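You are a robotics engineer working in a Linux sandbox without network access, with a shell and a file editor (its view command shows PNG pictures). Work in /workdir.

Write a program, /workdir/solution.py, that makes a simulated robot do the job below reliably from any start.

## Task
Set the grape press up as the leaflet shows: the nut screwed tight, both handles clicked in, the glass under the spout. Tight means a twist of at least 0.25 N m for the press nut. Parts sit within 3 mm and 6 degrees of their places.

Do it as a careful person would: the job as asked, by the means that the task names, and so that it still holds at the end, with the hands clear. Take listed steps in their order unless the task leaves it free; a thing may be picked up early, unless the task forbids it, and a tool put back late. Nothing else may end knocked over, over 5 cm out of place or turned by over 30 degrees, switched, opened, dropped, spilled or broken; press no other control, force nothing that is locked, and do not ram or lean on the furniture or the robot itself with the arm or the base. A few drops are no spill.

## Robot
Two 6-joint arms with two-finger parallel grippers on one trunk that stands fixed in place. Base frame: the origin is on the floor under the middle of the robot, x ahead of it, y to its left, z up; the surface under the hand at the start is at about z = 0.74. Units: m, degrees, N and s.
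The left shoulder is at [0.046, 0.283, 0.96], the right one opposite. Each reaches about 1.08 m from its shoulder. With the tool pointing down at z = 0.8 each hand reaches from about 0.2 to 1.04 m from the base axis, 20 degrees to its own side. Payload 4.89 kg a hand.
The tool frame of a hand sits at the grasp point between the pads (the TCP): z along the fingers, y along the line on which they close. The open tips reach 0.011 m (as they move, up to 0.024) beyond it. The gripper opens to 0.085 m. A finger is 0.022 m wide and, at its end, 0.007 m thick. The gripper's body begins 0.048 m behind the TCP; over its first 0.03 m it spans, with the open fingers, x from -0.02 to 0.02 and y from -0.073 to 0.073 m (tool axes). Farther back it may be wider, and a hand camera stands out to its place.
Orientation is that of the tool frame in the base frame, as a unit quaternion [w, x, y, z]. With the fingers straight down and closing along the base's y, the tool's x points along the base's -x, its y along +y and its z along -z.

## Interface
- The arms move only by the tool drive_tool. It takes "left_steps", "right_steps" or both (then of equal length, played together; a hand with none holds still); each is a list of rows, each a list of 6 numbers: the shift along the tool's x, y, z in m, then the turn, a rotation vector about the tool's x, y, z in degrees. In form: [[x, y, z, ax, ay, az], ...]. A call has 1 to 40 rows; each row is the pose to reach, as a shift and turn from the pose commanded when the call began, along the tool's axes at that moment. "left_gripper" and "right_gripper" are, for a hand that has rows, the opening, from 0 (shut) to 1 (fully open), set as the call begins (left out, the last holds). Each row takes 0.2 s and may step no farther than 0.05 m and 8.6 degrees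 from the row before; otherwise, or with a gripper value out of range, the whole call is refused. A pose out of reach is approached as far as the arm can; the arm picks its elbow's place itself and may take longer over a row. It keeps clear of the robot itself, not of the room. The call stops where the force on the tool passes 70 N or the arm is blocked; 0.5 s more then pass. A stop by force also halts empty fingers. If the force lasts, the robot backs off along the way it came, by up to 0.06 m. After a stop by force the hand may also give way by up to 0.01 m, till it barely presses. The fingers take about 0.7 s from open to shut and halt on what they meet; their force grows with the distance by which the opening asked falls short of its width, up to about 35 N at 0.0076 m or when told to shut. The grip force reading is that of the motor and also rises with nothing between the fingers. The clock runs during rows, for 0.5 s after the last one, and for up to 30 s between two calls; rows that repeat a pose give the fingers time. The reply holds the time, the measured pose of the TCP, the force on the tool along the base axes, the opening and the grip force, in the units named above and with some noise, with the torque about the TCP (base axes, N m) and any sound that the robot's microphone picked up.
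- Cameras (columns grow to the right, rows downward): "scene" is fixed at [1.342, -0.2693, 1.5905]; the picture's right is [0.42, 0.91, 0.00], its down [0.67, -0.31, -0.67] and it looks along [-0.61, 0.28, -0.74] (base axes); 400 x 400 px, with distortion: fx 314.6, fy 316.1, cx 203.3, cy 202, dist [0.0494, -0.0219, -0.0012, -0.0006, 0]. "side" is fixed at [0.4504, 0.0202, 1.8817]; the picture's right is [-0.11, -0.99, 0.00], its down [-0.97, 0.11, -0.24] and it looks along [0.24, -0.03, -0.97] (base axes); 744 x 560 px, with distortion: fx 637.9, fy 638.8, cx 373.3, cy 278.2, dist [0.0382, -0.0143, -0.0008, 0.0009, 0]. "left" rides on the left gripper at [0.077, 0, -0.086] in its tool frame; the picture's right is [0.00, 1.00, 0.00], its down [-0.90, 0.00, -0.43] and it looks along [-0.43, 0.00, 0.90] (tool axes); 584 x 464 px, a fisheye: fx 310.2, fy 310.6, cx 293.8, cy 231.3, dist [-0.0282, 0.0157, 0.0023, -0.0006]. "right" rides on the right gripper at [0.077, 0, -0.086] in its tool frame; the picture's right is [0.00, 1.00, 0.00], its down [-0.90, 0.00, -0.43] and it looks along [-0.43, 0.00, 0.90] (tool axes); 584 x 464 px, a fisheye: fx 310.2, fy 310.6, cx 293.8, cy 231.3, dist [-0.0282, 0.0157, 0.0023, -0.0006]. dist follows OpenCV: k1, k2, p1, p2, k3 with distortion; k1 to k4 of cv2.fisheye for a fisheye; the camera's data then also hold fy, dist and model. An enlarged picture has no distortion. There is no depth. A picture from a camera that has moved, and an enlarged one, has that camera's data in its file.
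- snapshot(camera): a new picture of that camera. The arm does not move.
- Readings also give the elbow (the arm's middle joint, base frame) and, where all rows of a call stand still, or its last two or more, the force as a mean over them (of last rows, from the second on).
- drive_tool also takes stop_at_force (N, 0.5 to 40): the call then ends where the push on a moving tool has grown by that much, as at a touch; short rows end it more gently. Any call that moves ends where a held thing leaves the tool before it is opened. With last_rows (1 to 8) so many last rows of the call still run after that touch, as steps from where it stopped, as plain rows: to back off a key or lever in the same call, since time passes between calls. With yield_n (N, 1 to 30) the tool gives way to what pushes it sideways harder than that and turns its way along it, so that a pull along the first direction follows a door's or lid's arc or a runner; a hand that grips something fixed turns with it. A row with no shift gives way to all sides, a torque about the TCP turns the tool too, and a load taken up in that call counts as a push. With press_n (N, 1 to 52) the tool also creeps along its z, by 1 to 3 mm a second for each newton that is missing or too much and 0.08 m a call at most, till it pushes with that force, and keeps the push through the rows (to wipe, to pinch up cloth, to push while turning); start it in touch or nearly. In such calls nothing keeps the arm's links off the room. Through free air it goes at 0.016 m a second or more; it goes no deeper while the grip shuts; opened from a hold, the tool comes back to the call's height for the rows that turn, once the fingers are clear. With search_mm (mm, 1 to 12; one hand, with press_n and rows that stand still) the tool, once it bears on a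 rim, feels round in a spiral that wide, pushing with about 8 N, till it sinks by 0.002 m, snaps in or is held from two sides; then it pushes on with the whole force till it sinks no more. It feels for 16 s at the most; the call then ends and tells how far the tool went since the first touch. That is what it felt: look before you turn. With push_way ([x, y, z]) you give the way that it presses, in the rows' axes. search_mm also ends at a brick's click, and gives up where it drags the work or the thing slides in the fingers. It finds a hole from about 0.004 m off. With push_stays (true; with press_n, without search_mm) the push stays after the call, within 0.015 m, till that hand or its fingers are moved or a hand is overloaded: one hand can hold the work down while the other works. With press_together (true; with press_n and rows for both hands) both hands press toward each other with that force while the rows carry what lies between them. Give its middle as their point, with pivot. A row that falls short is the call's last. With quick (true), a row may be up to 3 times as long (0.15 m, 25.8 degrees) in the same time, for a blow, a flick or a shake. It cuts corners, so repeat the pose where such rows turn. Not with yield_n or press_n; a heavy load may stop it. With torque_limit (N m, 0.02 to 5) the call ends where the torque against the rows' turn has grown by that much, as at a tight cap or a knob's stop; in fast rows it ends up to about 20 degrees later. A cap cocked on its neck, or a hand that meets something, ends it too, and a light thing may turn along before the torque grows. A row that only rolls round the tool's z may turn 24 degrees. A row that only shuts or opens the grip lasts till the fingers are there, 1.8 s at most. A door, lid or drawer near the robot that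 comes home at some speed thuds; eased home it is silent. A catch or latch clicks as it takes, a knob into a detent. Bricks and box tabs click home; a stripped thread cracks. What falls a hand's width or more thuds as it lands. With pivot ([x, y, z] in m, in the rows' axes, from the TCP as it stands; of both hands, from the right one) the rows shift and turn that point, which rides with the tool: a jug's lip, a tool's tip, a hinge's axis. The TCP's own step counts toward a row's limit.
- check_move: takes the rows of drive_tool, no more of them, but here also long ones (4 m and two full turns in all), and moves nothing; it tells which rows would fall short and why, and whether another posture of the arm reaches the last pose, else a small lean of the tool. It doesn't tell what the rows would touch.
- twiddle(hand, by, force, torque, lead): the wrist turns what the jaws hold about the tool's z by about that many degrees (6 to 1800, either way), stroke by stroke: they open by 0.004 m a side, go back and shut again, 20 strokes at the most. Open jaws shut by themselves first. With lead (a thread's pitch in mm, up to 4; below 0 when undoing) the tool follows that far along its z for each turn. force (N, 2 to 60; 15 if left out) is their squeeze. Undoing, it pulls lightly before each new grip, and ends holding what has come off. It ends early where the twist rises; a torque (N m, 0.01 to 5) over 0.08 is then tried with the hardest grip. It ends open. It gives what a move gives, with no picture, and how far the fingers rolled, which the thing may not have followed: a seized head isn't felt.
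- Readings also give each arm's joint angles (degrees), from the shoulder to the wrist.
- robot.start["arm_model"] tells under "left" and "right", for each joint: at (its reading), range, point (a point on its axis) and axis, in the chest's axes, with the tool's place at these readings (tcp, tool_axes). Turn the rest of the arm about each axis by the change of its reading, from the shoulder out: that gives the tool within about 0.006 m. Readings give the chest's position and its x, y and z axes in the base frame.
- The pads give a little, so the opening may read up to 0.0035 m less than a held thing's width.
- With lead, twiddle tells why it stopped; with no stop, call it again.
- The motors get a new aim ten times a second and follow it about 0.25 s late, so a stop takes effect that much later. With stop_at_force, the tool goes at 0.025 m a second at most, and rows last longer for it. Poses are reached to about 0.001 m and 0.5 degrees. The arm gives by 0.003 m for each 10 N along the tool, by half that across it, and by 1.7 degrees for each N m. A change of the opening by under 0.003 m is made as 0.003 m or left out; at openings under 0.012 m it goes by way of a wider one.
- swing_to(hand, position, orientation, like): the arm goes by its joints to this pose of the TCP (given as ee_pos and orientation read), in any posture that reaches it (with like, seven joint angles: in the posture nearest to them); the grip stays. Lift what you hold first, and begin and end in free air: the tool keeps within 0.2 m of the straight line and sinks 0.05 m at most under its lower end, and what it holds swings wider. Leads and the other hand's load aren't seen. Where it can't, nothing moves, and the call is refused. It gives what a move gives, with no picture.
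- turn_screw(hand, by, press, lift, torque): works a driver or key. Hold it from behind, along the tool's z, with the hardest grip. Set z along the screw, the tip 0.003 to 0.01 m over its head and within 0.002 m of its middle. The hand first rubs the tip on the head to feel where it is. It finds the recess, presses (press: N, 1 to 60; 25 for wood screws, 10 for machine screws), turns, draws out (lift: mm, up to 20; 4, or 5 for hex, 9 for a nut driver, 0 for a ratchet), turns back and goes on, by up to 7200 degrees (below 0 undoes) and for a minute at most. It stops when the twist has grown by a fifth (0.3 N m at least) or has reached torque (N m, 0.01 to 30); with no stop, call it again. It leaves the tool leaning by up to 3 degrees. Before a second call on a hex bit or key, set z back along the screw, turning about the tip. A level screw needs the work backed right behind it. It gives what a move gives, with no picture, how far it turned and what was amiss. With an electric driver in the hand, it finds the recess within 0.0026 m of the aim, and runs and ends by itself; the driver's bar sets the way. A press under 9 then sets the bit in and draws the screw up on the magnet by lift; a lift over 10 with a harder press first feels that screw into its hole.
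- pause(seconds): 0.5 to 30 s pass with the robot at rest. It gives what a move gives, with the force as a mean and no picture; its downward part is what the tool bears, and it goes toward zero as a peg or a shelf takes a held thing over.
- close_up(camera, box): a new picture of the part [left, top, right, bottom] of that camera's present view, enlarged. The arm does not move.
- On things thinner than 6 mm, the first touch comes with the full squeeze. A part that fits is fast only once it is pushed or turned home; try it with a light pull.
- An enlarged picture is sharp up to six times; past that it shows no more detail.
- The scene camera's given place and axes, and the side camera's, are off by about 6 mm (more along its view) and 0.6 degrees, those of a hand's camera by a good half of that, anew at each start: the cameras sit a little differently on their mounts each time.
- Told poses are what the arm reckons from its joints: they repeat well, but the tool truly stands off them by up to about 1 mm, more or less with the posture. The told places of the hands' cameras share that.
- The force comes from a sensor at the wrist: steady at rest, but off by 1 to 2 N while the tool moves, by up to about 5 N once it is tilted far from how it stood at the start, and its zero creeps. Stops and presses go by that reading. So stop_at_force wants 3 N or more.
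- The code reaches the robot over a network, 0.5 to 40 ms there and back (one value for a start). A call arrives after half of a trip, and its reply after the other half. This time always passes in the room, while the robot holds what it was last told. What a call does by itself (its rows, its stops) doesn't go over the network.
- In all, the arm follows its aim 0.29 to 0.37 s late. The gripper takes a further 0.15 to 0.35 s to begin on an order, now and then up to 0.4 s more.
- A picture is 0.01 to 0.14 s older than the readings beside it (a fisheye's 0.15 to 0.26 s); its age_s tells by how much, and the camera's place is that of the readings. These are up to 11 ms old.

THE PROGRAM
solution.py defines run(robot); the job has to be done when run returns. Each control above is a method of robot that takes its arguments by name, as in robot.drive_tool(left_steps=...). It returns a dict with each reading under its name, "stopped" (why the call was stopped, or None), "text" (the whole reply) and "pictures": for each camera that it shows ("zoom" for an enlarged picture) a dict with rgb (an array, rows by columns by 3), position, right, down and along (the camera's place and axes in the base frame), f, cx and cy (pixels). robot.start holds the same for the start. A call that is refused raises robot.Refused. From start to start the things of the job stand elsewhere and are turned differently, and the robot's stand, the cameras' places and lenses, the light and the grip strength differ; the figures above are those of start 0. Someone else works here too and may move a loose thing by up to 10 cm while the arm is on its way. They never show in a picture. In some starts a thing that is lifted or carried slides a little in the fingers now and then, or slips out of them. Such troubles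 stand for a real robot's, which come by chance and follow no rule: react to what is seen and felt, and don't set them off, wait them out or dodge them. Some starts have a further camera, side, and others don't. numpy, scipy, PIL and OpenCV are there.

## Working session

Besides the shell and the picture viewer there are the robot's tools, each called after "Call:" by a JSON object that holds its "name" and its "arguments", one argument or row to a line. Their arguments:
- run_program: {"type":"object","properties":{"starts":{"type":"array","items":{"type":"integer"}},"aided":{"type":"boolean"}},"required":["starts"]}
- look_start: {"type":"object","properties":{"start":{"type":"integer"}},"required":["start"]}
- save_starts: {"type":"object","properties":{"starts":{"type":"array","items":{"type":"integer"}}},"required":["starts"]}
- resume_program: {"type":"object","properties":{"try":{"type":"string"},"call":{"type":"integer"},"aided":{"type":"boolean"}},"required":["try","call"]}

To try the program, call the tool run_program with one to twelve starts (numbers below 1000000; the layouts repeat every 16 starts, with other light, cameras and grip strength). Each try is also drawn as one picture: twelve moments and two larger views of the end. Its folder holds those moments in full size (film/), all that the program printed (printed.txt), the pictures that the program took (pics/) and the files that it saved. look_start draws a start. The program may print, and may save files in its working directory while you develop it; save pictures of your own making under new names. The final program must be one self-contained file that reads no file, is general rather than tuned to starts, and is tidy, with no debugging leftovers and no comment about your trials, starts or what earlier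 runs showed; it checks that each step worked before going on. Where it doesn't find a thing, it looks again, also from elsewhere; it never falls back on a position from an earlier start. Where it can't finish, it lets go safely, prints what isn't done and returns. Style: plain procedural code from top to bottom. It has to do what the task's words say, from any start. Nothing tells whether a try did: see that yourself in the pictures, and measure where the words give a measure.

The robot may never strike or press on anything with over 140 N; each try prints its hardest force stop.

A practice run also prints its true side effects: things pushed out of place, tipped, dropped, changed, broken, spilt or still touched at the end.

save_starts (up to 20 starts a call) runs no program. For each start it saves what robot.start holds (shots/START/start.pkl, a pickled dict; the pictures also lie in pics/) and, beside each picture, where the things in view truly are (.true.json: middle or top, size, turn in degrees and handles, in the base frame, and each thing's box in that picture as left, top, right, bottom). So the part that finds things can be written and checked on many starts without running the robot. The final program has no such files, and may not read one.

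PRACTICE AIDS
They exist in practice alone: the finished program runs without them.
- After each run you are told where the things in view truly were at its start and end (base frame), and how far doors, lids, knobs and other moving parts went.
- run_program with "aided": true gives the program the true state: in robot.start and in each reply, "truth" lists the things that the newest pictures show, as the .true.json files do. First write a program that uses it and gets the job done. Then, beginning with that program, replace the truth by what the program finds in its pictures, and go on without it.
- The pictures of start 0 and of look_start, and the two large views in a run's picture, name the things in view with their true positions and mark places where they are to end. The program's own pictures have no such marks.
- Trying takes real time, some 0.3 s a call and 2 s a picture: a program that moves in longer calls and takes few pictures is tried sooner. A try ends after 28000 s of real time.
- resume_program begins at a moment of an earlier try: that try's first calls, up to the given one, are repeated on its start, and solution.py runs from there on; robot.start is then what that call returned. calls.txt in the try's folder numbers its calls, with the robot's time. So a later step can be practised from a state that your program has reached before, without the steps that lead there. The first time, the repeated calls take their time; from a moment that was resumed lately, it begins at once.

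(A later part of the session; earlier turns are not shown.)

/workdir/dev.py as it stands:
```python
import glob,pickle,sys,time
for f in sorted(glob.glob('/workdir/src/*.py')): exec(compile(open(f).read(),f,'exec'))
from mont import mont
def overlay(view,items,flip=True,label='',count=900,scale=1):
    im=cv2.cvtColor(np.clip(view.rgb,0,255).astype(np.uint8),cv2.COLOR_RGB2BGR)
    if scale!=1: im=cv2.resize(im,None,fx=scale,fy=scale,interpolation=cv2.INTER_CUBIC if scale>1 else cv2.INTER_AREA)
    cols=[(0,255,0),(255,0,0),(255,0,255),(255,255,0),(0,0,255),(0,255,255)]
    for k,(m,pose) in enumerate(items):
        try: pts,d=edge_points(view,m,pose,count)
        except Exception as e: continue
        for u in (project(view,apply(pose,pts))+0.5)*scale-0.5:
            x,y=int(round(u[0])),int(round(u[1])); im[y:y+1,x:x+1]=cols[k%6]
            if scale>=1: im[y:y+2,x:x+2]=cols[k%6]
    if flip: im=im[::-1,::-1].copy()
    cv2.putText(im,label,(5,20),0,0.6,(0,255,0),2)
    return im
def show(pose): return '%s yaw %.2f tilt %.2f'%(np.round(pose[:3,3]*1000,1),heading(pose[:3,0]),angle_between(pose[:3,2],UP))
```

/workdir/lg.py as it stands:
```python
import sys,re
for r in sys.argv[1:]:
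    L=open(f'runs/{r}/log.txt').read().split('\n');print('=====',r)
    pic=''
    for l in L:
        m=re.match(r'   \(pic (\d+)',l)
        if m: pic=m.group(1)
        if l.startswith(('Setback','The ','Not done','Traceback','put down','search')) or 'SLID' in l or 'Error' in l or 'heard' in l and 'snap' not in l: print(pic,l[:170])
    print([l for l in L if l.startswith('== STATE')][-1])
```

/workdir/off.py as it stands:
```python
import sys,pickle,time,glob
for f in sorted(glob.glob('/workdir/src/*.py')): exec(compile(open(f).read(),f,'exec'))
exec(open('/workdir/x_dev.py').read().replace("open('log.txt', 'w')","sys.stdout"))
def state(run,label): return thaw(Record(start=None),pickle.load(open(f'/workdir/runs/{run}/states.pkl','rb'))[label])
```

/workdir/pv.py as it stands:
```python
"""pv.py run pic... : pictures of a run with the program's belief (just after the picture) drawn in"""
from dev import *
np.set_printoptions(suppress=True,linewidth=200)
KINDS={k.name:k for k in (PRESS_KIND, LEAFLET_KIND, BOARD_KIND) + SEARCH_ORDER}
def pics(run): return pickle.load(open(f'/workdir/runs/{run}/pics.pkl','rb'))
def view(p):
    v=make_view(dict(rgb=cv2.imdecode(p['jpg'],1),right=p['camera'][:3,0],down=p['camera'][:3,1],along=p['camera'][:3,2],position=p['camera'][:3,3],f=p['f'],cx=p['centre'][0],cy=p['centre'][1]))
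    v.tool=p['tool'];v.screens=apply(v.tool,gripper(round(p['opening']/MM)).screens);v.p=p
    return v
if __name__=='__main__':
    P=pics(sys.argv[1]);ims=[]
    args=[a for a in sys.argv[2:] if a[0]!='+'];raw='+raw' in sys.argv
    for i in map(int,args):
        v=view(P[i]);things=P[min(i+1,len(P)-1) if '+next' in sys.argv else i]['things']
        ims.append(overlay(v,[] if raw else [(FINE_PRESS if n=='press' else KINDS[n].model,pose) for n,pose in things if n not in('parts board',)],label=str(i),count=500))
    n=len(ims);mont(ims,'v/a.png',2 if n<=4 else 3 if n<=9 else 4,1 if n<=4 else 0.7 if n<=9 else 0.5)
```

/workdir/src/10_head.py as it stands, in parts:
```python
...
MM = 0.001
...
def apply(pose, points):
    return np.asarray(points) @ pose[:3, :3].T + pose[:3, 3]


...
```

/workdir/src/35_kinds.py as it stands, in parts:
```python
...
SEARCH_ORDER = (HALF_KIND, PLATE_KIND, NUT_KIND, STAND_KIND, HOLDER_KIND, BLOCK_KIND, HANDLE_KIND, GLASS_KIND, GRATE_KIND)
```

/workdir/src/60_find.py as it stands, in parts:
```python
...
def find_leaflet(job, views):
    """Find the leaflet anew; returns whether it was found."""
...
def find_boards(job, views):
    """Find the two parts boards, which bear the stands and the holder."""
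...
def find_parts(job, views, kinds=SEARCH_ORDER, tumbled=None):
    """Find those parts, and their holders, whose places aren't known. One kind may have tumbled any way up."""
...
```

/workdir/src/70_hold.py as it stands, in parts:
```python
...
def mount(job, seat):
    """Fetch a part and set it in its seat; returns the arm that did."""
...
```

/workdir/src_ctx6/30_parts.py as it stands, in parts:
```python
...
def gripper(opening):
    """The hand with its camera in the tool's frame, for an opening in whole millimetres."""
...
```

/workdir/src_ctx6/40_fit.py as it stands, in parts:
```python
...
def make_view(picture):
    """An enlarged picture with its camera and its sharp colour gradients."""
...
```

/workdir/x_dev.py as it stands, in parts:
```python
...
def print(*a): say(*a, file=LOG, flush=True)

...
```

Call:
{"name": "run_program", "arguments": {
  "starts": [34,35,36,37,38,39,41,43,45,46,47,48],
  "aided": true
}}

```text
start 34: the program ran to its end; ended at 310 s after 156 calls; force stops 0; side effects: none; picture: runs/023_start34/film.png
truly, at the start (base frame, m): grape press middle [0.647, 0.052, 0.853], turned -1.0 degrees; half round board middle [0.497, 0.238, 0.76], turned 46.0 degrees; half round board middle [0.561, -0.135, 0.766], turned -168.0 degrees; notched block middle [0.81, 0.28, 0.761], turned 48.0 degrees; notched block middle [0.803, -0.204, 0.761], turned 92.0 degrees; notched block middle [0.795, 0.4, 0.761], turned 136.0 degrees; notched block middle [0.716, -0.213, 0.761], turned 91.0 degrees; thrust plate middle [0.543, 0.393, 0.762], turned 166.0 degrees; brass grate middle [0.662, -0.299, 0.771], turned -93.0 degrees; tasting glass middle [0.526, -0.31, 0.778], turned -156.0 degrees; press nut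 middle [0.799, -0.327, 0.764], turned 25.0 degrees; press handle middle [0.691, 0.28, 0.761], turned 165.0 degrees; press handle middle [0.745, 0.252, 0.761], turned -169.0 degrees; pale press parts board middle [0.68, 0.332, 0.754], turned -90.0 degrees; dark press parts board middle [0.665, -0.229, 0.752], turned -93.0 degrees; press leaflet middle [0.984, 0.238, 0.873], turned -90.0 degrees
truly, at the end (base frame, m): grape press middle [0.737, 0.074, 0.853], turned -1.0 degrees; half round board middle [0.497, 0.238, 0.76], turned 46.0 degrees; half round board middle [0.561, -0.135, 0.766], turned -168.0 degrees; notched block middle [0.81, 0.28, 0.761], turned 48.0 degrees; notched block middle [0.803, -0.204, 0.761], turned 92.0 degrees; notched block middle [0.795, 0.4, 0.761], turned 136.0 degrees; notched block middle [0.716, -0.213, 0.761], turned 91.0 degrees; thrust plate middle [0.543, 0.393, 0.762], turned 166.0 degrees; brass grate middle [0.662, -0.297, 0.771], turned -93.0 degrees; tasting glass middle [0.526, -0.31, 0.778], turned -156.0 degrees; press nut middle [0.799, -0.327, 0.764], turned 25.0 degrees; press handle middle [0.691, 0.28, 0.761], turned 165.0 degrees; press handle middle [0.745, 0.252, 0.761], turned -169.0 degrees; dark press parts board middle [0.665, -0.229, 0.752], turned -93.0 degrees; pale press parts board middle [0.68, 0.332, 0.754], turned -90.0 degrees
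   ~~~~~^^^^^^^^^^^^^^^^^^^^^^^^^^^^^^^^^^^^^^^^^^^^^^^^^^^
IndexError: index 0 is out of bounds for axis 0 with size 0

start 35: the program ran to its end; ended at 1206 s after 536 calls; force stops 0; side effects: none; picture: runs/023_start35/film.png
truly, at the start (base frame, m): grape press middle [0.63, 0.1, 0.853], turned -90.0 degrees; half round board middle [0.491, 0.363, 0.766], turned -19.0 degrees; half round board middle [0.442, -0.081, 0.754], turned 87.0 degrees; notched block middle [0.62, 0.342, 0.761], turned 73.0 degrees; notched block middle [0.587, -0.093, 0.761], turned -166.0 degrees; notched block middle [0.765, 0.329, 0.761], turned 60.0 degrees; notched block middle [0.726, -0.269, 0.761], turned 157.0 degrees; thrust plate middle [0.517, 0.471, 0.762], turned 115.0 degrees; brass grate middle [0.63, -0.252, 0.771], turned -90.0 degrees; tasting glass middle [0.532, -0.308, 0.778], turned -72.0 degrees; press nut middle [0.76, -0.14, 0.764], turned -115.0 degrees; press handle middle [0.687, 0.314, 0.761], turned 109.0 degrees; press handle middle [0.698, 0.391, 0.761], turned -166.0 degrees; dark press parts board middle [0.63, -0.182, 0.752], turned -90.0 degrees; pale press parts board middle [0.63, 0.382, 0.754], turned -90.0 degrees
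truly, at the end (base frame, m): grape press middle [0.63, 0.1, 0.853], turned -90.0 degrees; half round board middle [0.661, 0.134, 0.884], turned -90.0 degrees; half round board middle [0.6, 0.135, 0.884], turned 90.0 degrees; notched block middle [0.63, 0.108, 0.902], turned 0.0 degrees; notched block middle [0.63, 0.161, 0.902], turned 180.0 degrees; notched block middle [0.657, 0.135, 0.915], turned -91.0 degrees; notched block middle [0.603, 0.134, 0.915], turned -90.0 degrees; thrust plate middle [0.63, 0.135, 0.934], turned 85.0 degrees; brass grate middle [0.63, 0.042, 0.837], turned -90.0 degrees; tasting glass middle [0.63, 0.002, 0.78], turned 20.0 degrees; press nut middle [0.63, 0.135, 0.956], turned -145.0 degrees; press handle middle [0.67, 0.162, 0.979], turned 160.0 degrees; press handle middle [0.591, 0.107, 0.979], turned 145.0 degrees; pale press parts board middle [0.63, 0.382, 0.754], turned -90.0 degrees
truly, parts that move: blue gift box left back ear turns from 90 (shut) to 0 (open) degrees: 0 at the start, 0 to 0 on the way, 0 at the end; blue gift box left lid wing turns from 90 (shut) to 0 (open) degrees: 0 at the start, 0 to 0 on the way, 0 at the end
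open 0

start 36: the program did not end by itself; ended at 119 s after 65 calls; force stops 0; side effects: none; picture: runs/023_start36/film.png
truly, at the start (base frame, m): grape press middle [0.78, 0.0, 0.853], turned -90.0 degrees; half round board middle [0.637, 0.224, 0.766], turned -114.0 degrees; half round board middle [0.659, -0.242, 0.766], turned 30.0 degrees; notched block middle [0.845, 0.401, 0.761], turned 47.0 degrees; notched block middle [0.753, -0.235, 0.761], turned -89.0 degrees; notched block middle [0.852, 0.23, 0.761], turned 59.0 degrees; notched block middle [0.834, -0.208, 0.761], turned 151.0 degrees; thrust plate middle [0.592, 0.373, 0.757], turned 98.0 degrees; brass grate middle [0.779, -0.36, 0.771], turned -89.0 degrees; tasting glass middle [0.617, -0.407, 0.773], turned -28.0 degrees; press nut middle [0.934, -0.353, 0.762], turned 141.0 degrees; press handle middle [0.798, 0.316, 0.761], turned 111.0 degrees; press handle middle [0.783, 0.264, 0.761], turned 172.0 degrees; pale press parts board middle [0.768, 0.295, 0.754], turned -91.0 degrees; dark press parts board middle [0.778, -0.29, 0.752], turned -89.0 degrees
truly, at the end (base frame, m): grape press middle [0.78, 0.0, 0.853], turned -90.0 degrees; half round board middle [0.637, 0.224, 0.766], turned -114.0 degrees; half round board middle [0.659, -0.242, 0.766], turned 30.0 degrees; notched block middle [0.845, 0.401, 0.761], turned 47.0 degrees; notched block middle [0.753, -0.235, 0.761], turned -89.0 degrees; notched block middle [0.852, 0.23, 0.761], turned 59.0 degrees; notched block middle [0.834, -0.208, 0.761], turned 151.0 degrees; thrust plate middle [0.592, 0.373, 0.757], turned 98.0 degrees; brass grate middle [0.779, -0.36, 0.771], turned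 -89.0 degrees; tasting glass middle [0.617, -0.407, 0.773], turned -28.0 degrees; press nut middle [0.934, -0.353, 0.762], turned 141.0 degrees; press handle middle [0.798, 0.316, 0.761], turned 111.0 degrees; press handle middle [0.783, 0.264, 0.761], turned 172.0 degrees

start 37: the program ran to its end; ended at 477 s after 227 calls; force stops 0; side effects: none; picture: runs/023_start37/film.png
truly, at the start (base frame, m): grape press middle [0.764, -0.055, 0.853], turned -90.0 degrees; half round board middle [0.574, 0.122, 0.762], turned -77.0 degrees; half round board middle [0.571, -0.224, 0.764], turned 2.0 degrees; notched block middle [0.86, 0.341, 0.761], turned -89.0 degrees; notched block middle [0.773, -0.337, 0.761], turned 179.0 degrees; notched block middle [0.867, 0.18, 0.761], turned 72.0 degrees; notched block middle [0.737, -0.253, 0.761], turned -90.0 degrees; thrust plate middle [0.594, 0.37, 0.76], turned -134.0 degrees; brass grate middle [0.73, -0.402, 0.771], turned -90.0 degrees; tasting glass middle [0.653, -0.436, 0.778], turned 101.0 degrees; press nut middle [0.848, -0.283, 0.764], turned -7.0 degrees; press handle middle [0.671, 0.241, 0.761], turned -168.0 degrees; press handle middle [0.674, 0.127, 0.761], turned 85.0 degrees; dark press parts board middle [0.73, -0.332, 0.752], turned -90.0 degrees; pale press parts board middle [0.739, 0.239, 0.754], turned -93.0 degrees
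truly, at the end (base frame, m): grape press middle [0.764, -0.055, 0.853], turned -90.0 degrees; half round board middle [0.794, -0.021, 0.884], turned -90.0 degrees; half round board middle [0.734, -0.019, 0.884], turned 90.0 degrees; notched block middle [0.86, 0.341, 0.761], turned -89.0 degrees; notched block middle [0.791, -0.02, 0.915], turned -90.0 degrees; notched block middle [0.764, -0.048, 0.902], turned 0.0 degrees; notched block middle [0.763, 0.008, 0.902], turned 180.0 degrees; thrust plate middle [0.594, 0.37, 0.76], turned -134.0 degrees; brass grate middle [0.763, -0.112, 0.837], turned 90.0 degrees; tasting glass middle [0.653, -0.436, 0.778], turned 101.0 degrees; press nut middle [0.848, -0.283, 0.764], turned -7.0 degrees; press handle middle [0.671, 0.241, 0.761], turned -168.0 degrees; press handle middle [0.674, 0.127, 0.761], turned 85.0 degrees; pale press parts board middle [0.739, 0.239, 0.754], turned -93.0 degrees; press leaflet middle [1.022, 0.123, 0.873], turned -91.0 degrees
truly, parts that move: blue gift box left outer wall turns from 90 (shut) to 0 (open) degrees: -0 at the start, -0 to -0 on the way, -0 at the end; blue gift box left wall top turns from 90 (shut) to 0 (open) degrees: 0 at the start, 0 to 0 on the way, 0 at the end
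   ~~~~~^^^^^^^^^^^^^^^^^^^^^^^^^^^^^^^^^^^^^^^^^^^^^^^^^^^
IndexError: index 0 is out of bounds for axis 0 with size 0

start 38: the program ran to its end; ended at 1637 s after 740 calls; force stops 0; side effects: none; picture: runs/023_start38/film.png
truly, at the start (base frame, m): grape press middle [0.73, 0.1, 0.853], turned -90.0 degrees; half round board middle [0.621, 0.336, 0.766], turned -91.0 degrees; half round board middle [0.607, -0.129, 0.766], turned -147.0 degrees; notched block middle [0.816, 0.47, 0.761], turned 145.0 degrees; notched block middle [0.707, -0.18, 0.761], turned 75.0 degrees; notched block middle [0.885, 0.295, 0.749], turned -101.0 degrees; notched block middle [0.854, -0.109, 0.761], turned 131.0 degrees; thrust plate middle [0.619, 0.469, 0.762], turned -115.0 degrees; brass grate middle [0.737, -0.262, 0.771], turned -90.0 degrees; tasting glass middle [0.603, -0.26, 0.778], turned 37.0 degrees; press nut middle [0.9, -0.243, 0.758], turned -68.0 degrees; press handle middle [0.795, 0.37, 0.761], turned 89.0 degrees; press handle middle [0.822, 0.318, 0.761], turned 76.0 degrees; dark press parts board middle [0.737, -0.192, 0.752], turned -90.0 degrees
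truly, at the end (base frame, m): grape press middle [0.73, 0.1, 0.853], turned -90.0 degrees; half round board middle [0.762, 0.134, 0.884], turned -91.0 degrees; half round board middle [0.701, 0.136, 0.884], turned 89.0 degrees; notched block middle [0.713, 0.14, 0.915], turned 82.0 degrees; notched block middle [0.759, 0.137, 0.915], turned 87.0 degrees; notched block middle [0.731, 0.112, 0.902], turned -4.0 degrees; notched block middle [0.732, 0.166, 0.902], turned 177.0 degrees; thrust plate middle [0.731, 0.134, 0.934], turned -160.0 degrees; brass grate middle [0.731, 0.043, 0.837], turned -90.0 degrees; tasting glass middle [0.73, 0.003, 0.78], turned 119.0 degrees; press nut middle [0.73, 0.135, 0.956], turned -135.0 degrees; press handle middle [0.696, 0.101, 0.979], turned 147.0 degrees; press handle middle [0.764, 0.169, 0.979], turned 83.0 degrees; pale press parts board middle [0.721, 0.392, 0.754], turned -91.0 degrees
truly, parts that move: blue gift box left inner wall turns from 90 (shut) to 0 (open) degrees: 0 at the start, 0 to 0 on the way, 0 at the end
open 0

start 39: the program ran to its end; ended at 1284 s after 579 calls; force stops 0; side effects: none; picture: runs/023_start39/film.png
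truly, at the start (base frame, m): grape press middle [0.687, -0.034, 0.853], turned -177.0 degrees; half round board middle [0.638, 0.2, 0.766], turned -149.0 degrees; half round board middle [0.634, -0.312, 0.766], turned 123.0 degrees; notched block middle [0.749, 0.215, 0.761], turned 83.0 degrees; notched block middle [0.885, -0.454, 0.761], turned -117.0 degrees; notched block middle [0.864, 0.097, 0.76], turned -86.0 degrees; notched block middle [0.879, -0.244, 0.761], turned 96.0 degrees; thrust plate middle [0.631, 0.337, 0.761], turned 141.0 degrees; brass grate middle [0.749, -0.412, 0.771], turned -87.0 degrees; tasting glass middle [0.638, -0.459, 0.778], turned -22.0 degrees; press nut middle [0.758, -0.244, 0.764], turned -94.0 degrees; press handle middle [0.885, 0.234, 0.761], turned 77.0 degrees; press handle middle [0.909, 0.168, 0.761], turned 155.0 degrees; dark press parts board middle [0.745, -0.342, 0.752], turned -87.0 degrees
truly, at the end (base frame, m): grape press middle [0.687, -0.035, 0.853], turned -177.0 degrees; half round board middle [0.721, -0.003, 0.884], turned 3.0 degrees; half round board middle [0.724, -0.063, 0.884], turned -176.0 degrees; notched block middle [0.749, -0.032, 0.902], turned -88.0 degrees; notched block middle [0.721, -0.006, 0.915], turned -175.0 degrees; notched block middle [0.695, -0.036, 0.902], turned -87.0 degrees; notched block middle [0.723, -0.061, 0.915], turned -175.0 degrees; thrust plate middle [0.723, -0.033, 0.934], turned 127.0 degrees; brass grate middle [0.63, -0.038, 0.837], turned 4.0 degrees; tasting glass middle [0.589, -0.04, 0.78], turned 1.0 degrees; press nut middle [0.722, -0.033, 0.956], turned 154.0 degrees; press handle middle [0.679, -0.012, 0.979], turned 166.0 degrees; press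 handle middle [0.765, -0.053, 0.979], turned 145.0 degrees
truly, parts that move: blue gift box left back ear turns from 90 (shut) to 0 (open) degrees: 0 at the start, 0 to 0 on the way, 0 at the end; blue gift box left lid wing turns from 90 (shut) to 0 (open) degrees: 0 at the start, 0 to 0 on the way, 0 at the end; blue gift box left wall top turns from 90 (shut) to 0 (open) degrees: 0 at the start, 0 to 0 on the way, 0 at the end; blue gift box left inner wall turns from 90 (shut) to 0 (open) degrees: 0 at the start, 0 to 0 on the way, 0 at the end
open 0

start 41: the program did not end by itself; ended at 143 s after 80 calls; force stops 0; side effects: none; picture: runs/023_start41/film.png
truly, at the start (base frame, m): grape press middle [0.68, -0.05, 0.853], turned -90.0 degrees; half round board middle [0.559, 0.188, 0.766], turned -91.0 degrees; half round board middle [0.511, -0.31, 0.763], turned -174.0 degrees; notched block middle [0.634, 0.19, 0.761], turned -91.0 degrees; notched block middle [0.651, -0.314, 0.761], turned 121.0 degrees; notched block middle [0.777, 0.315, 0.761], turned -172.0 degrees; notched block middle [0.731, -0.251, 0.761], turned -100.0 degrees; thrust plate middle [0.538, 0.341, 0.762], turned 82.0 degrees; brass grate middle [0.679, -0.408, 0.771], turned -88.0 degrees; tasting glass middle [0.51, -0.454, 0.766], turned 52.0 degrees; press nut middle [0.811, -0.426, 0.764], turned -176.0 degrees; press handle middle [0.727, 0.159, 0.761], turned 122.0 degrees; press handle middle [0.681, 0.248, 0.761], turned -173.0 degrees; pale press parts board middle [0.66, 0.244, 0.754], turned -91.0 degrees; dark press parts board middle [0.677, -0.338, 0.752], turned -88.0 degrees; press leaflet middle [0.958, 0.082, 0.873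], turned -90.0 degrees
truly, at the end (base frame, m): grape press middle [0.606, -0.06, 0.853], turned -91.0 degrees; half round board middle [0.559, 0.188, 0.766], turned -91.0 degrees; half round board middle [0.511, -0.31, 0.763], turned -174.0 degrees; notched block middle [0.634, 0.19, 0.761], turned -91.0 degrees; notched block middle [0.651, -0.314, 0.761], turned 121.0 degrees; notched block middle [0.777, 0.315, 0.761], turned -172.0 degrees; notched block middle [0.731, -0.251, 0.761], turned -100.0 degrees; thrust plate middle [0.538, 0.341, 0.762], turned 82.0 degrees; brass grate middle [0.679, -0.408, 0.771], turned -88.0 degrees; tasting glass middle [0.51, -0.454, 0.766], turned 52.0 degrees; press nut middle [0.811, -0.426, 0.764], turned -176.0 degrees; press handle middle [0.727, 0.159, 0.761], turned 122.0 degrees; press handle middle [0.681, 0.248, 0.761], turned -173.0 degrees; dark press parts board middle [0.677, -0.338, 0.752], turned -88.0 degrees

start 43: the program ran to its end; ended at 1405 s after 612 calls; force stops 0; side effects: none; picture: runs/023_start43/film.png
truly, at the start (base frame, m): grape press middle [0.582, 0.043, 0.853], turned -2.0 degrees; half round board middle [0.478, 0.305, 0.766], turned 10.0 degrees; half round board middle [0.435, -0.226, 0.754], turned -149.0 degrees; notched block middle [0.64, 0.458, 0.761], turned -50.0 degrees; notched block middle [0.653, -0.18, 0.761], turned -9.0 degrees; notched block middle [0.683, 0.239, 0.761], turned 155.0 degrees; notched block middle [0.782, -0.182, 0.759], turned 15.0 degrees; thrust plate middle [0.5, 0.471, 0.762], turned 125.0 degrees; brass grate middle [0.62, -0.301, 0.771], turned -94.0 degrees; tasting glass middle [0.502, -0.348, 0.778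], turned 110.0 degrees; press nut middle [0.747, -0.317, 0.764], turned 85.0 degrees; press handle middle [0.765, 0.449, 0.756], turned 60.0 degrees; press handle middle [0.604, 0.364, 0.761], turned 124.0 degrees; pale press parts board middle [0.609, 0.352, 0.754], turned -91.0 degrees; dark press parts board middle [0.624, -0.231, 0.752], turned -94.0 degrees; press leaflet middle [0.929, 0.261, 0.873], turned -82.0 degrees
truly, at the end (base frame, m): grape press middle [0.582, 0.043, 0.853], turned -2.0 degrees; half round board middle [0.549, 0.074, 0.884], turned -2.0 degrees; half round board middle [0.547, 0.014, 0.884], turned 178.0 degrees; notched block middle [0.547, 0.017, 0.915], turned -1.0 degrees; notched block middle [0.521, 0.045, 0.902], turned 89.0 degrees; notched block middle [0.575, 0.043, 0.902], turned 88.0 degrees; notched block middle [0.548, 0.071, 0.915], turned -1.0 degrees; thrust plate middle [0.547, 0.044, 0.934], turned 86.0 degrees; brass grate middle [0.639, 0.041, 0.837], turned -2.0 degrees; tasting glass middle [0.68, 0.04, 0.78], turned 142.0 degrees; press nut middle [0.547, 0.044, 0.956], turned -28.0 degrees; press handle middle [0.505, 0.066, 0.979], turned 36.0 degrees; press handle middle [0.59, 0.022, 0.979], turned 145.0 degrees; pale press parts board middle [0.609, 0.352, 0.754], turned -91.0 degrees
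truly, parts that move: blue gift box back wall turns from 90 (shut) to 0 (open) degrees: -0 at the start, -0 to -0 on the way, -0 at the end; blue gift box left back ear turns from 90 (shut) to 0 (open) degrees: 0 at the start, 0 to 0 on the way, 0 at the end; blue gift box tuck flap turns from 90 (shut) to 0 (open) degrees: -0 at the start, -0 to -0 on the way, -0 at the end; blue gift box left inner wall turns from 90 (shut) to 0 (open) degrees: 0 at the start, 0 to 0 on the way, 0 at the end; blue gift box lid turns from 90 (shut) to 0 (open) degrees: -0 at the start, -0 to -0 on the way, -0 at the end
open 0

start 45: the program did not end by itself; ended at 119 s after 65 calls; force stops 0; side effects: none; picture: runs/023_start45/film.png
truly, at the start (base frame, m): grape press middle [0.63, 0.1, 0.853], turned -90.0 degrees; half round board middle [0.447, 0.265, 0.76], turned 103.0 degrees; half round board middle [0.492, -0.092, 0.766], turned 89.0 degrees; notched block middle [0.668, 0.343, 0.761], turned -18.0 degrees; notched block middle [0.77, -0.047, 0.76], turned -121.0 degrees; notched block middle [0.792, 0.302, 0.749], turned 97.0 degrees; notched block middle [0.708, -0.138, 0.761], turned 158.0 degrees; thrust plate middle [0.446, 0.494, 0.758], turned 6.0 degrees; brass grate middle [0.63, -0.252, 0.771], turned -90.0 degrees; tasting glass middle [0.458, -0.246, 0.766], turned -109.0 degrees; press nut middle [0.75, -0.237, 0.764], turned -177.0 degrees; press handle middle [0.646, 0.438, 0.761], turned 161.0 degrees; press handle middle [0.578, 0.43, 0.761], turned -178.0 degrees; dark press parts board middle [0.63, -0.182, 0.752], turned -90.0 degrees; pale press parts board middle [0.613, 0.394, 0.754], turned -88.0 degrees
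truly, at the end (base frame, m): grape press middle [0.63, 0.1, 0.853], turned -90.0 degrees; half round board middle [0.447, 0.265, 0.76], turned 103.0 degrees; half round board middle [0.492, -0.092, 0.766], turned 89.0 degrees; notched block middle [0.668, 0.343, 0.761], turned -18.0 degrees; notched block middle [0.77, -0.047, 0.76], turned -121.0 degrees; notched block middle [0.792, 0.302, 0.749], turned 97.0 degrees; notched block middle [0.708, -0.138, 0.761], turned 158.0 degrees; thrust plate middle [0.446, 0.494, 0.758], turned 6.0 degrees; brass grate middle [0.63, -0.252, 0.771], turned -90.0 degrees; tasting glass middle [0.458, -0.246, 0.766], turned -109.0 degrees; press nut middle [0.75, -0.237, 0.764], turned -177.0 degrees; press handle middle [0.646, 0.438, 0.761], turned 161.0 degrees; press handle middle [0.578, 0.43, 0.761], turned -178.0 degrees; pale press parts board middle [0.613, 0.394, 0.754], turned -88.0 degrees

start 46: the program ran to its end; ended at 527 s after 220 calls; force stops 0; side effects: none; picture: runs/023_start46/film.png
truly, at the start (base frame, m): grape press middle [0.68, -0.05, 0.853], turned -90.0 degrees; half round board middle [0.489, 0.166, 0.754], turned -100.0 degrees; half round board middle [0.503, -0.233, 0.761], turned 112.0 degrees; notched block middle [0.757, 0.334, 0.761], turned -85.0 degrees; notched block middle [0.636, -0.308, 0.761], turned 94.0 degrees; notched block middle [0.685, 0.218, 0.761], turned 4.0 degrees; notched block middle [0.803, -0.274, 0.761], turned -150.0 degrees; thrust plate middle [0.529, 0.293, 0.761], turned -146.0 degrees; brass grate middle [0.662, -0.414, 0.771], turned -92.0 degrees; tasting glass middle [0.544, -0.417, 0.778], turned -124.0 degrees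; press nut middle [0.77, -0.458, 0.764], turned -45.0 degrees; press handle middle [0.68, 0.262, 0.761], turned -135.0 degrees; press handle middle [0.804, 0.334, 0.761], turned -163.0 degrees; pale press parts board middle [0.68, 0.232, 0.754], turned -90.0 degrees; dark press parts board middle [0.665, -0.344, 0.752], turned -92.0 degrees
truly, at the end (base frame, m): grape press middle [0.68, -0.05, 0.853], turned -90.0 degrees; half round board middle [0.711, -0.014, 0.884], turned -89.0 degrees; half round board middle [0.651, -0.015, 0.884], turned 90.0 degrees; notched block middle [0.757, 0.334, 0.761], turned -85.0 degrees; notched block middle [0.636, -0.308, 0.761], turned 94.0 degrees; notched block middle [0.679, 0.219, 0.761], turned 3.0 degrees; notched block middle [0.803, -0.274, 0.761], turned -150.0 degrees; thrust plate middle [0.529, 0.293, 0.761], turned -146.0 degrees; brass grate middle [0.679, -0.107, 0.837], turned 90.0 degrees; tasting glass middle [0.544, -0.417, 0.778], turned -124.0 degrees; press nut middle [0.77, -0.458, 0.764], turned -45.0 degrees; press handle middle [0.68, 0.262, 0.761], turned -135.0 degrees; press handle middle [0.804, 0.334, 0.761], turned -163.0 degrees; pale press parts board middle [0.68, 0.232, 0.754], turned -90.0 degrees; dark press parts board middle [0.665, -0.344, 0.752], turned -92.0 degrees; press leaflet middle [0.967, 0.051, 0.873], turned -89.0 degrees
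   ~~~~~^^^^^^^^^^^^^^^^^^^^^^^^^^^^^^^^^^^^^^^^^^^^^^^^^^^
IndexError: index 0 is out of bounds for axis 0 with size 0

start 47: the program ran to its end; ended at 1470 s after 671 calls; force stops 0; side effects: none; picture: runs/023_start47/film.png
truly, at the start (base frame, m): grape press middle [0.63, -0.05, 0.853], turned -90.0 degrees; half round board middle [0.49, 0.189, 0.766], turned 133.0 degrees; half round board middle [0.488, -0.313, 0.766], turned -38.0 degrees; notched block middle [0.718, 0.212, 0.761], turned 84.0 degrees; notched block middle [0.777, -0.44, 0.761], turned -11.0 degrees; notched block middle [0.613, 0.205, 0.761], turned 160.0 degrees; notched block middle [0.682, -0.247, 0.761], turned 163.0 degrees; thrust plate middle [0.519, 0.345, 0.762], turned -5.0 degrees; brass grate middle [0.63, -0.402, 0.771], turned -90.0 degrees; tasting glass middle [0.552, -0.442, 0.778], turned -78.0 degrees; press nut middle [0.743, -0.351, 0.764], turned -17.0 degrees; press handle middle [0.59, 0.288, 0.761], turned -156.0 degrees; press handle middle [0.692, 0.304, 0.761], turned 103.0 degrees; dark press parts board middle [0.63, -0.332, 0.752], turned -90.0 degrees; pale press parts board middle [0.614, 0.237, 0.754], turned -89.0 degrees
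truly, at the end (base frame, m): grape press middle [0.63, -0.05, 0.853], turned -90.0 degrees; half round board middle [0.661, -0.015, 0.884], turned -90.0 degrees; half round board middle [0.6, -0.015, 0.884], turned 90.0 degrees; notched block middle [0.657, -0.016, 0.915], turned 90.0 degrees; notched block middle [0.603, -0.015, 0.915], turned 90.0 degrees; notched block middle [0.63, -0.042, 0.902], turned 179.0 degrees; notched block middle [0.631, 0.012, 0.902], turned -180.0 degrees; thrust plate middle [0.63, -0.015, 0.934], turned -36.0 degrees; brass grate middle [0.63, -0.107, 0.837], turned 90.0 degrees; tasting glass middle [0.63, -0.148, 0.78], turned 40.0 degrees; press nut middle [0.63, -0.015, 0.956], turned 65.0 degrees; press handle middle [0.61, -0.059, 0.979], turned 146.0 degrees; press handle middle [0.65, 0.029, 0.979], turned 60.0 degrees; dark press parts board middle [0.63, -0.332, 0.752], turned -90.0 degrees
open 0

start 48: the program ran to its end; ended at 343 s after 156 calls; force stops 0; side effects: none; picture: runs/023_start48/film.png
truly, at the start (base frame, m): grape press middle [0.666, -0.011, 0.853], turned 177.0 degrees; half round board middle [0.611, 0.258, 0.759], turned 96.0 degrees; half round board middle [0.622, -0.211, 0.764], turned -40.0 degrees; notched block middle [0.823, 0.386, 0.761], turned 0.0 degrees; notched block middle [0.761, -0.249, 0.761], turned 66.0 degrees; notched block middle [0.819, 0.333, 0.761], turned -172.0 degrees; notched block middle [0.908, -0.163, 0.761], turned 131.0 degrees; thrust plate middle [0.635, 0.381, 0.761], turned -88.0 degrees; brass grate middle [0.78, -0.352, 0.771], turned -90.0 degrees; tasting glass middle [0.618, -0.375, 0.773], turned -168.0 degrees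; press nut middle [0.857, -0.39, 0.764], turned -173.0 degrees; press handle middle [0.919, 0.285, 0.761], turned 116.0 degrees; press handle middle [0.88, 0.233, 0.761], turned 163.0 degrees; pale press parts board middle [0.785, 0.278, 0.754], turned -89.0 degrees; dark press parts board middle [0.78, -0.282, 0.752], turned -90.0 degrees
truly, at the end (base frame, m): grape press middle [0.666, -0.011, 0.853], turned 177.0 degrees; half round board middle [0.703, 0.018, 0.884], turned -2.0 degrees; half round board middle [0.699, -0.043, 0.884], turned 176.0 degrees; notched block middle [0.823, 0.386, 0.761], turned 0.0 degrees; notched block middle [0.676, -0.255, 0.761], turned 63.0 degrees; notched block middle [0.819, 0.333, 0.761], turned -172.0 degrees; notched block middle [0.908, -0.163, 0.761], turned 131.0 degrees; thrust plate middle [0.635, 0.381, 0.761], turned -88.0 degrees; brass grate middle [0.608, -0.008, 0.837], turned -3.0 degrees; tasting glass middle [0.618, -0.375, 0.773], turned -168.0 degrees; press nut middle [0.857, -0.39, 0.764], turned -173.0 degrees; press handle middle [0.919, 0.285, 0.761], turned 116.0 degrees; press handle middle [0.88, 0.233, 0.761], turned 163.0 degrees; dark press parts board middle [0.78, -0.282, 0.752], turned -90.0 degrees
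   ~~~~~^^^^^^^^^^^^^^^^^^^^^^^^^^^^^^^^^^^^^^^^^^^^^^^^^^^
IndexError: index 0 is out of bounds for axis 0 with size 0
```

```bash
cd /workdir && python lg.py $(cd runs; ls -d 023_*) | grep -v 'Not done' | cut -c1-150
```

```text
===== 023_start34
70 Traceback (most recent call last):
70 IndexError: index 0 is out of bounds for axis 0 with size 0
== STATE crash call 156 t 309.7 real 419 cpu 75
===== 023_start35
126 put down handle [545.9 382.7 761.9] yaw -143.9 tilt 89.9
== STATE open0 call 516 t 1171.0 real 1122 cpu 113
===== 023_start36Traceback (most recent call last):
  File "/workdir/lg.py", line 9, in <module>
    print([l for l in L if l.startswith('== STATE')][-1])
          ~~~~~~~~~~~~~~~~~~~~~~~~~~~~~~~~~~~~~~~~~~^^^^
IndexError: list index out of range
```

```bash
cd /workdir && sed -i "s/print(\[l for l in L if l.startswith('== STATE')\]\[-1\])/print(([l for l in L if l.startswith('== STATE')] or ['no state'])[-1])/" lg.py; for s in 36 41 45; do ls runs/023_start$s; cat runs/023_start$s/printed.txt | tail -5; tail -3 runs/023_start$s/log.txt; done; tail -22 runs/023_start34/log.txt; free -m; cat /sys/fs/cgroup/memory.max /sys/fs/cgroup/memory.events 2>/dev/null; dmesg 2>/dev/null | tail -5
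```

```text
calls.txt
film
film.png
log.txt
pics
printed.txt
solution.py
   (pic 28 call 64 t=114) 
calibration right [0.63 0.63 0.62 0.71 0.69 0.67 0.65]
found leaflet [972.   88.7 739.1] yaw 1.8 tilt 0.0 0.67
calls.txt
film
film.png
log.txt
pics
printed.txt
solution.py
   (pic 36 call 79 t=138) 
calibration right [0.64 0.66 0.67 0.68 0.71 0.69 0.66]
found leaflet [862.7 -28.5 739.4] yaw 0.1 tilt 0.1 0.49
calls.txt
film
film.png
log.txt
pics
printed.txt
solution.py
   (pic 28 call 64 t=115) 
calibration right [0.62 0.62 0.62 0.67 0.67 0.66 0.64]
found leaflet [831.9 308.6 739.9] yaw -3.2 tilt 0.1 0.73
                        ~~~~~~^^^^^^^^^^^^^^^^
  File "solution.py", line 1243, in locate
    search_round(job, place, kind)
    ~~~~~~~~~~~~^^^^^^^^^^^^^^^^^^
  File "solution.py", line 1206, in search_round
    find_parts(job, views, tumbled=kind)
    ~~~~~~~~~~^^^^^^^^^^^^^^^^^^^^^^^^^^
  File "solution.py", line 1197, in find_parts
    for thing, found in zip(missing, pick_out(views, volume, kind, floors, len(missing), known, trust, kind is tumbled)):
                                     ~~~~~~~~^^^^^^^^^^^^^^^^^^^^^^^^^^^^^^^^^^^^^^^^^^^^^^^^^^^^^^^^^^^^^^^^^^^^^^^^^^
  File "solution.py", line 702, in pick_out
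    for match in best_matches(volume, kind, rest, floors, 8 + 4 * count if rest in kind.rests else 2)]
                 ~~~~~~~~~~~~^^^^^^^^^^^^^^^^^^^^^^^^^^^^^^^^^^^^^^^^^^^^^^^^^^^^^^^^^^^^^^^^^^^^^^^^
  File "solution.py", line 654, in best_matches
    points, directions = top_outline(kind.model, lying, 32)
                         ~~~~~~~~~~~^^^^^^^^^^^^^^^^^^^^^^^
  File "solution.py", line 633, in top_outline
    chosen = np.concatenate([group[np.linspace(0, len(group) - 1, count).astype(int)] for group in groups])
                             ~~~~~^^^^^^^^^^^^^^^^^^^^^^^^^^^^^^^^^^^^^^^^^^^^^^^^^^^
IndexError: index 0 is out of bounds for axis 0 with size 0

== STATE crash call 156 t 309.7 real 419 cpu 75
               total        used        free      shared  buff/cache   available
Mem:            3984         371        3257          13         587        3613
Swap:              0           0           0
```

```bash
cd /workdir && python lg.py $(cd runs; ls -d 023_*) | grep -v 'Not done' | cut -c1-150
```

```text
===== 023_start34
70 Traceback (most recent call last):
70 IndexError: index 0 is out of bounds for axis 0 with size 0
== STATE crash call 156 t 309.7 real 419 cpu 75
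===== 023_start35
126 put down handle [545.9 382.7 761.9] yaw -143.9 tilt 89.9
== STATE open0 call 516 t 1171.0 real 1122 cpu 113
===== 023_start36
no state
===== 023_start37
88 Traceback (most recent call last):
88 IndexError: index 0 is out of bounds for axis 0 with size 0
== STATE crash call 227 t 477.1 real 534 cpu 81
===== 023_start38
144 Setback: the nut doesn't sit well in the fingers
144    [392 drive_tool: stopped in row 12 (right hand): the held thing left the tool | ['heard: thud']]
144 Setback: the nut has slipped out of the fingers
151 Setback: the nut has slipped out of the fingers
158 Setback: the nut has moved
191    [629 drive_tool: stopped in row 20 (left hand): the held thing left the tool | ['heard: thud']]
191 Setback: the handle has slipped out of the fingers
== STATE open0 call 720 t 1604.8 real 1429 cpu 194
===== 023_start39
77 in hand [0.5 -0.2 -0.0 -0.0 -0.4 -0.2] 0.47  [1.6 -0.2 -0.1 -0.0 1.4 -0.1] 0.71 SLID
115 put down handle [696.  196.5 760.9] yaw 149.3 tilt 89.8
134 put down handle [694.7 196.3 761. ] yaw 103.6 tilt 90.1
== STATE open0 call 559 t 1249.6 real 1163 cpu 121
===== 023_start41
no state
===== 023_start43
40 Setback: the half round board has slipped out of the fingers
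47    [120 drive_tool: stopped in row 9 (left hand): the held thing left the tool | ['heard: thud']]
47 Setback: the half round board has slipped out of the fingers
56 The half round board isn't in its place.
151 put down handle [524.7 283.1 761.9] yaw 126.7 tilt 89.8
== STATE open0 call 592 t 1368.0 real 1239 cpu 171
===== 023_start45
no state
===== 023_start46
40    [100 drive_tool: stopped in row 13 (right hand): the held thing left the tool | ['heard: thud']]
40 Setback: the half round board has slipped out of the fingers
48 in hand [-0.0 -0.3 -0.0 0.0 -0.0 0.4] 0.08  [1.9 -0.3 -3.1 -0.0 -6.9 0.5] 0.19 SLID [3.7 -0.3 -5.0 0.0 -6.7 0.4] 0.21
49 Setback: the half round board has moved
50 put down half round board [ 524.4 -192.6  801.3] yaw 154.6 tilt 129.2
79 Setback: the notched block has slipped out of the fingers
83 Traceback (most recent call last):
83 IndexError: index 0 is out of bounds for axis 0 with size 0
== STATE crash call 220 t 526.7 real 623 cpu 125
===== 023_start47
44 Setback: the left camera can't be calibrated
110 Setback: the fingers didn't get round the half round board
== STATE open0 call 651 t 1438.3 real 1212 cpu 142
===== 023_start48
58 Setback: the notched block has moved
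62 Traceback (most recent call last):
62 IndexError: index 0 is out of bounds for axis 0 with size 0
== STATE crash call 156 t 342.7 real 472 cpu 74
```

```bash
cd /workdir && cat > d13.py <<'EOF'
import resource,time
from off import *
import pv
def mem(l): print('MEM',l,resource.getrusage(0).ru_maxrss//1024,round(time.process_time(),1))
mem('import')
run_=sys.argv[1];job=state(run_,'bearings');P=pv.pics(run_)[:60];mem('pics')
def V(p):
    v=make_view(dict(rgb=cv2.imdecode(p['jpg'],1),right=p['camera'][:3,0],down=p['camera'][:3,1],along=p['camera'][:3,2],position=p['camera'][:3,3],f=p['f'],cx=p['centre'][0],cy=p['centre'][1]))
    a=job.arms[p['hand']=='right'];v.camera=p['tool']@a.mount@a.correction
    v.screens=apply(p['tool'],gripper(round(p['opening']/MM)).screens);return v
views=[V(p) for p in P[1:13]];mem('views')
for t in job.parts+job.fixtures+job.boards: t.pose=None
find_leaflet(job,views);mem('leaflet')
find_parts(job, views, SEARCH_ORDER[:5]);mem('parts')
find_boards(job, views);mem('boards')
find_parts(job, views);mem('parts')
EOF
OMP_NUM_THREADS=1 python d13.py 023_start35 | cut -c1-100
```

```text
MEM import 87 0.8
MEM pics 152 0.9
MEM views 245 1.2
found leaflet [819.8 296.9 740.2] yaw -1.0 tilt 0.2 0.75
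MEM leaflet 418 4.0
found half round board [472.1 -82.4 739.5] yaw 87.4 tilt 0.8 0.89
found half round board [481.9 334.3 751.3] yaw -18.3 tilt 0.3 0.74
found thrust plate [517.8 471.  751.4] yaw 0.3 tilt 0.2 0.74
found nut [ 760.3 -140.3  751.6] yaw 65.2 tilt 0.5 0.66
found stand [650.8 461.7 751.9] yaw 0.0 tilt 0.0 0.85
found stand [720.6 411.8 752. ] yaw 0.7 tilt 0.0 0.76
found grate's holder [ 630.4 -252.7  750.7] yaw 90.2 tilt 0.0 0.67
MEM parts 658 21.2
found board [ 630.7 -182.6  740. ] yaw 180.0 tilt 0.3 0.79
found board [630.9 381.6 740. ] yaw -180.0 tilt 0.0 0.62
MEM boards 658 24.0
found notched block [621.  341.8 760.7] yaw 72.7 tilt 0.7 0.79
found notched block [587.1 -93.3 760.6] yaw 14.1 tilt 1.3 0.76
found notched block [765.7 328.7 761. ] yaw 59.6 tilt 0.1 0.73
found notched block [ 726.4 -269.8  760.3] yaw 157.2 tilt 1.4 0.7
found handle [688.6 314.6 760.9] yaw 176.7 tilt 91.3 0.67
found handle [698.8 392.1 760.8] yaw -176.5 tilt 89.2 0.64
found glass [ 532.3 -308.5  751.6] yaw 14.0 tilt 0.2 0.65
MEM parts 658 35.0
```

```bash
cd /workdir && sed -n '/STATE open5/,/STATE open3 /p' runs/023_start38/log.txt | grep -v '^   (pic.*) $\|^stroke\|^fine' | cut -c1-150; grep FINAL runs/023_start38/log.txt
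```

```text
== STATE open5 call 332 t 671.4 real 707 cpu 93
refit thrust plate [619.1 468.7 751.7] yaw 0.5 tilt 0.3 0.57 [0.39 0.7 ]
holds left 102 95
hold 0.53 0.0 0.012 [[-1.0, 0.0, 0.0, 0.0], [0.0, 1.0, 0.0, 0.0], [0.0, 0.0, -1.0, 0.033]]
before taking [-0.4 0.5 -1.0 -0.2 0.2 -0.1] 0.7
grip 0.0317 -0.0 32.7 [-0.3  0.7  0.9]
   (pic 127 call 343 t=697) TRUE held off (tool axes) [ 0.3 -0.4  0.1] tilt 0 (thought 0)
in hand [0.1 0.2 0.6 0.0 0.2 -0.1] 0.61 
   (pic 128 call 344 t=697) TRUE held off (tool axes) [ 0.2 -0.6 -0.6] tilt 0 (thought 0)
press [-0.2 -0.2 0.2 -0.1 0.1 0.1] [0.66]
   (pic 129 call 346 t=699) TRUE held off (tool axes) [ 0.3 -0.9  0.3] tilt 0 (thought 0)
in hand [0.0 0.0 0.4 0.0 -0.0 -0.0] 0.62 
   (pic 130 call 347 t=699) TRUE held off (tool axes) [ 0.3 -0.9 -0.1] tilt 0 (thought 0)
press [-0.4 0.2 0.1 -0.0 0.0 0.0] [0.68]
touch 0.2 [ 0.2  0.3 -1.9]
press [0.3 0.1 -0.0 0.1 -0.1 -0.1] [0.66 0.68]
refit thrust plate [729.6 135.3 923.7] yaw -11.0 tilt 0.3 0.6 [0.57 0.63]
SITS thrust plate [-0.1 -0.4  0.2] 0.2
== STATE open4 call 356 t 722.7 real 751 cpu 96
refit nut [ 894.7 -243.5  746.8] yaw 111.3 tilt 24.8 0.64 [0.63 0.65]
holds right 0 12
holds left 0 32
refit nut [ 894.8 -243.8  746.8] yaw 111.4 tilt 24.6 0.66 [0.63 0.68]
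holds right 0 12
holds left 0 32
drag nut [0.    0.045 0.   ] [ 899.8 -243.4  799.1] yaw -177.1 tilt 180.0
found nut [ 897.4 -223.4  742.8] yaw 107.1 tilt 12.5 0.63
refit nut [ 897.6 -222.7  743.5] yaw 106.9 tilt 11.1 0.65 [0.63 0.63]
holds right 2 12
hold -6.39 5.2 0.012 [[-0.866, 0.0, 0.5, 0.042], [0.0, 1.0, 0.0, 0.0], [-0.5, 0.0, -0.866, 0.035]]
before taking [0.3 0.1 -0.5 -0.1 0.2 -0.1] 0.78
grip 0.0189 0.0 32.6 [-0.5 -0.2  0.3]
   (pic 144 call 391 t=821) TRUE held off (tool axes) [-20.9  17.8  61.6] tilt 89 (thought 1)
in hand [0.1 -0.1 0.1 -0.1 -0.1 -0.3] 0.13  [-0.1 0.0 -1.5 -0.0 0.8 -0.5] 0.13 [4.2 0.1 -13.7 0.0 13.4 0.4] 0.17
Setback: the nut doesn't sit well in the fingers
== STATE setback1 call 391 t 821.2 real 821 cpu 112
   [392 drive_tool: stopped in row 12 (right hand): the held thing left the tool | ['heard: thud']]
Setback: the nut has slipped out of the fingers
== STATE setback2 call 392 t 824.4 real 825 cpu 112
found nut [806.  -92.  767.3] yaw 133.2 tilt 89.1 0.66
refit nut [805.8 -91.1 767.1] yaw 133.3 tilt 90.7 0.63 [0.56 0.68]
holds right 8 12
holds left 0 32
hold -2.66 3.0 0.012 [[-1.0, 0.0, 0.0, 0.048], [0.0, 0.0, 1.0, -0.018], [0.0, 1.0, 0.0, 0.013]]
before taking [-0.1 -0.0 0.2 -0.2 0.6 -0.1] 0.77
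grip 0.0179 0.0 33.1 [-0.3  0.1  1.4]
   [410 drive_tool: stopped in row 7 (right hand): the held thing left the tool | []]
Setback: the nut has slipped out of the fingers
== STATE setback3 call 410 t 873.0 real 872 cpu 130
found nut [809.2 -95.5 768. ] yaw 133.4 tilt 90.9 0.67
refit nut [809.4 -94.9 767.2] yaw 133.3 tilt 90.7 0.63 [0.57 0.67]
holds right 8 12
holds left 2 32
hold -2.66 3.0 0.012 [[-1.0, 0.0, 0.0, 0.048], [0.0, 0.0, 1.0, -0.018], [0.0, 1.0, 0.0, 0.013]]
before taking [0.0 -0.0 -0.0 0.1 0.0 0.0] 0.04
Setback: the nut has moved
== STATE setback4 call 425 t 916.6 real 916 cpu 149
found nut [ 743.  -150.3  767.8] yaw -46.9 tilt 91.9 0.65
refit nut [ 743.4 -149.8  767.2] yaw -46.9 tilt 90.4 0.66 [0.6  0.71]
holds right 12 12
holds left 4 32
hold -2.67 3.0 0.012 [[1.0, 0.0, 0.0, 0.048], [0.0, 0.0, -1.0, 0.018], [-0.0, 1.0, 0.0, 0.013]]
before taking [-0.3 -0.1 0.6 0.1 0.1 0.1] 0.83
grip 0.0179 -0.1 33.1 [0.3 0.2 0.5]
   (pic 166 call 445 t=973) TRUE held off (tool axes) [-0.1 -0.1  0.3] tilt 47 (thought 47)
in hand [-0.1 0.1 -0.1 -0.1 0.0 0.4] 0.74 
hold 0.27 0.0 0.012 [[1.0, -0.0, 0.0, 0.0], [-0.0, -1.0, 0.0, 0.0], [0.0, -0.0, -1.0, 0.03]]
before taking [0.9 0.0 -1.0 -0.7 0.0 -0.1] 0.7
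grip 0.0304 -0.1 32.8 [-1.1 -0.2  0.2]
   (pic 168 call 454 t=998) TRUE held off (tool axes) [ 0.4  0.5 -0.7] tilt 0 (thought 0)
in hand [-0.1 0.2 0.0 0.0 0.2 0.2] 0.76 
   (pic 169 call 455 t=998) TRUE held off (tool axes) [ 0.6  0.4 -0.8] tilt 0 (thought 0)
press [-0.0 0.2 -0.0 0.0 0.0 0.1] [0.61]
   (pic 170 call 457 t=1000) TRUE held off (tool axes) [ 0.6  0.2 -0.9] tilt 0 (thought 0)
in hand [-0.0 0.0 0.0 -0.1 -0.0 -0.0] 0.78 
   (pic 171 call 458 t=1000) TRUE held off (tool axes) [ 0.6  0.2 -0.9] tilt 0 (thought 0)
press [-0.1 -0.0 -0.2 0.1 0.0 -0.0] [0.62]
touch 0.2 [-0.1  0.5 -2.5]
press [0.2 0.1 -0.0 -0.0 -0.1 -0.0] [0.67 0.64]
refit nut [730.4 135.3 953.6] yaw 90.0 tilt 0.3 0.65 [0.61 0.69]
SITS nut [-0.  0.  0.] 0.3
== STATE open4x call 466 t 1015.1 real 1015 cpu 170
   [570 drive_tool: stopped in row 4 (left hand): the torque grew by the amount asked | []]
press [-0.1 0.3 0.2 0.1 -0.0 -0.1] [0.65 0.65]
refit nut [729.9 135.5 944. ] yaw 44.6 tilt 0.2 0.59 [0.59 0.59]
SITS nut [-0.2 -0.2  0. ] 0.3
== STATE open3 call 584 t 1328.4 real 1242 cpu 172
FINAL press believed-true [0.2 0.7] -0.3
FINAL tasting glass      [132.6   0.3  40.2] yaw -151 tilt 0
FINAL brass grate        [92.5  0.9 97.2] yaw 0 tilt 2
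FINAL half round board   [  1.2  31.3 144.1] yaw -1 tilt 0
FINAL half round board   [ -0.4 -29.7 144. ] yaw 179 tilt 0
FINAL notched block      [ 23.4   0.4 162. ] yaw 86 tilt 0
FINAL notched block      [-30.6   1.1 162. ] yaw -93 tilt 0
FINAL notched block      [ -4.5 -17.8 175. ] yaw 172 tilt 0
FINAL notched block      [ -1.8  28.2 175. ] yaw 177 tilt 0
FINAL thrust plate       [  1.3   0.2 194. ] yaw -70 tilt 0
FINAL press nut          [  0.3  -0.8 216. ] yaw -45 tilt 0
FINAL press handle       [ 34.5 -34.6 239. ] yaw -123 tilt 0
FINAL press handle       [-33.9  33.  239. ] yaw 173 tilt 0
```

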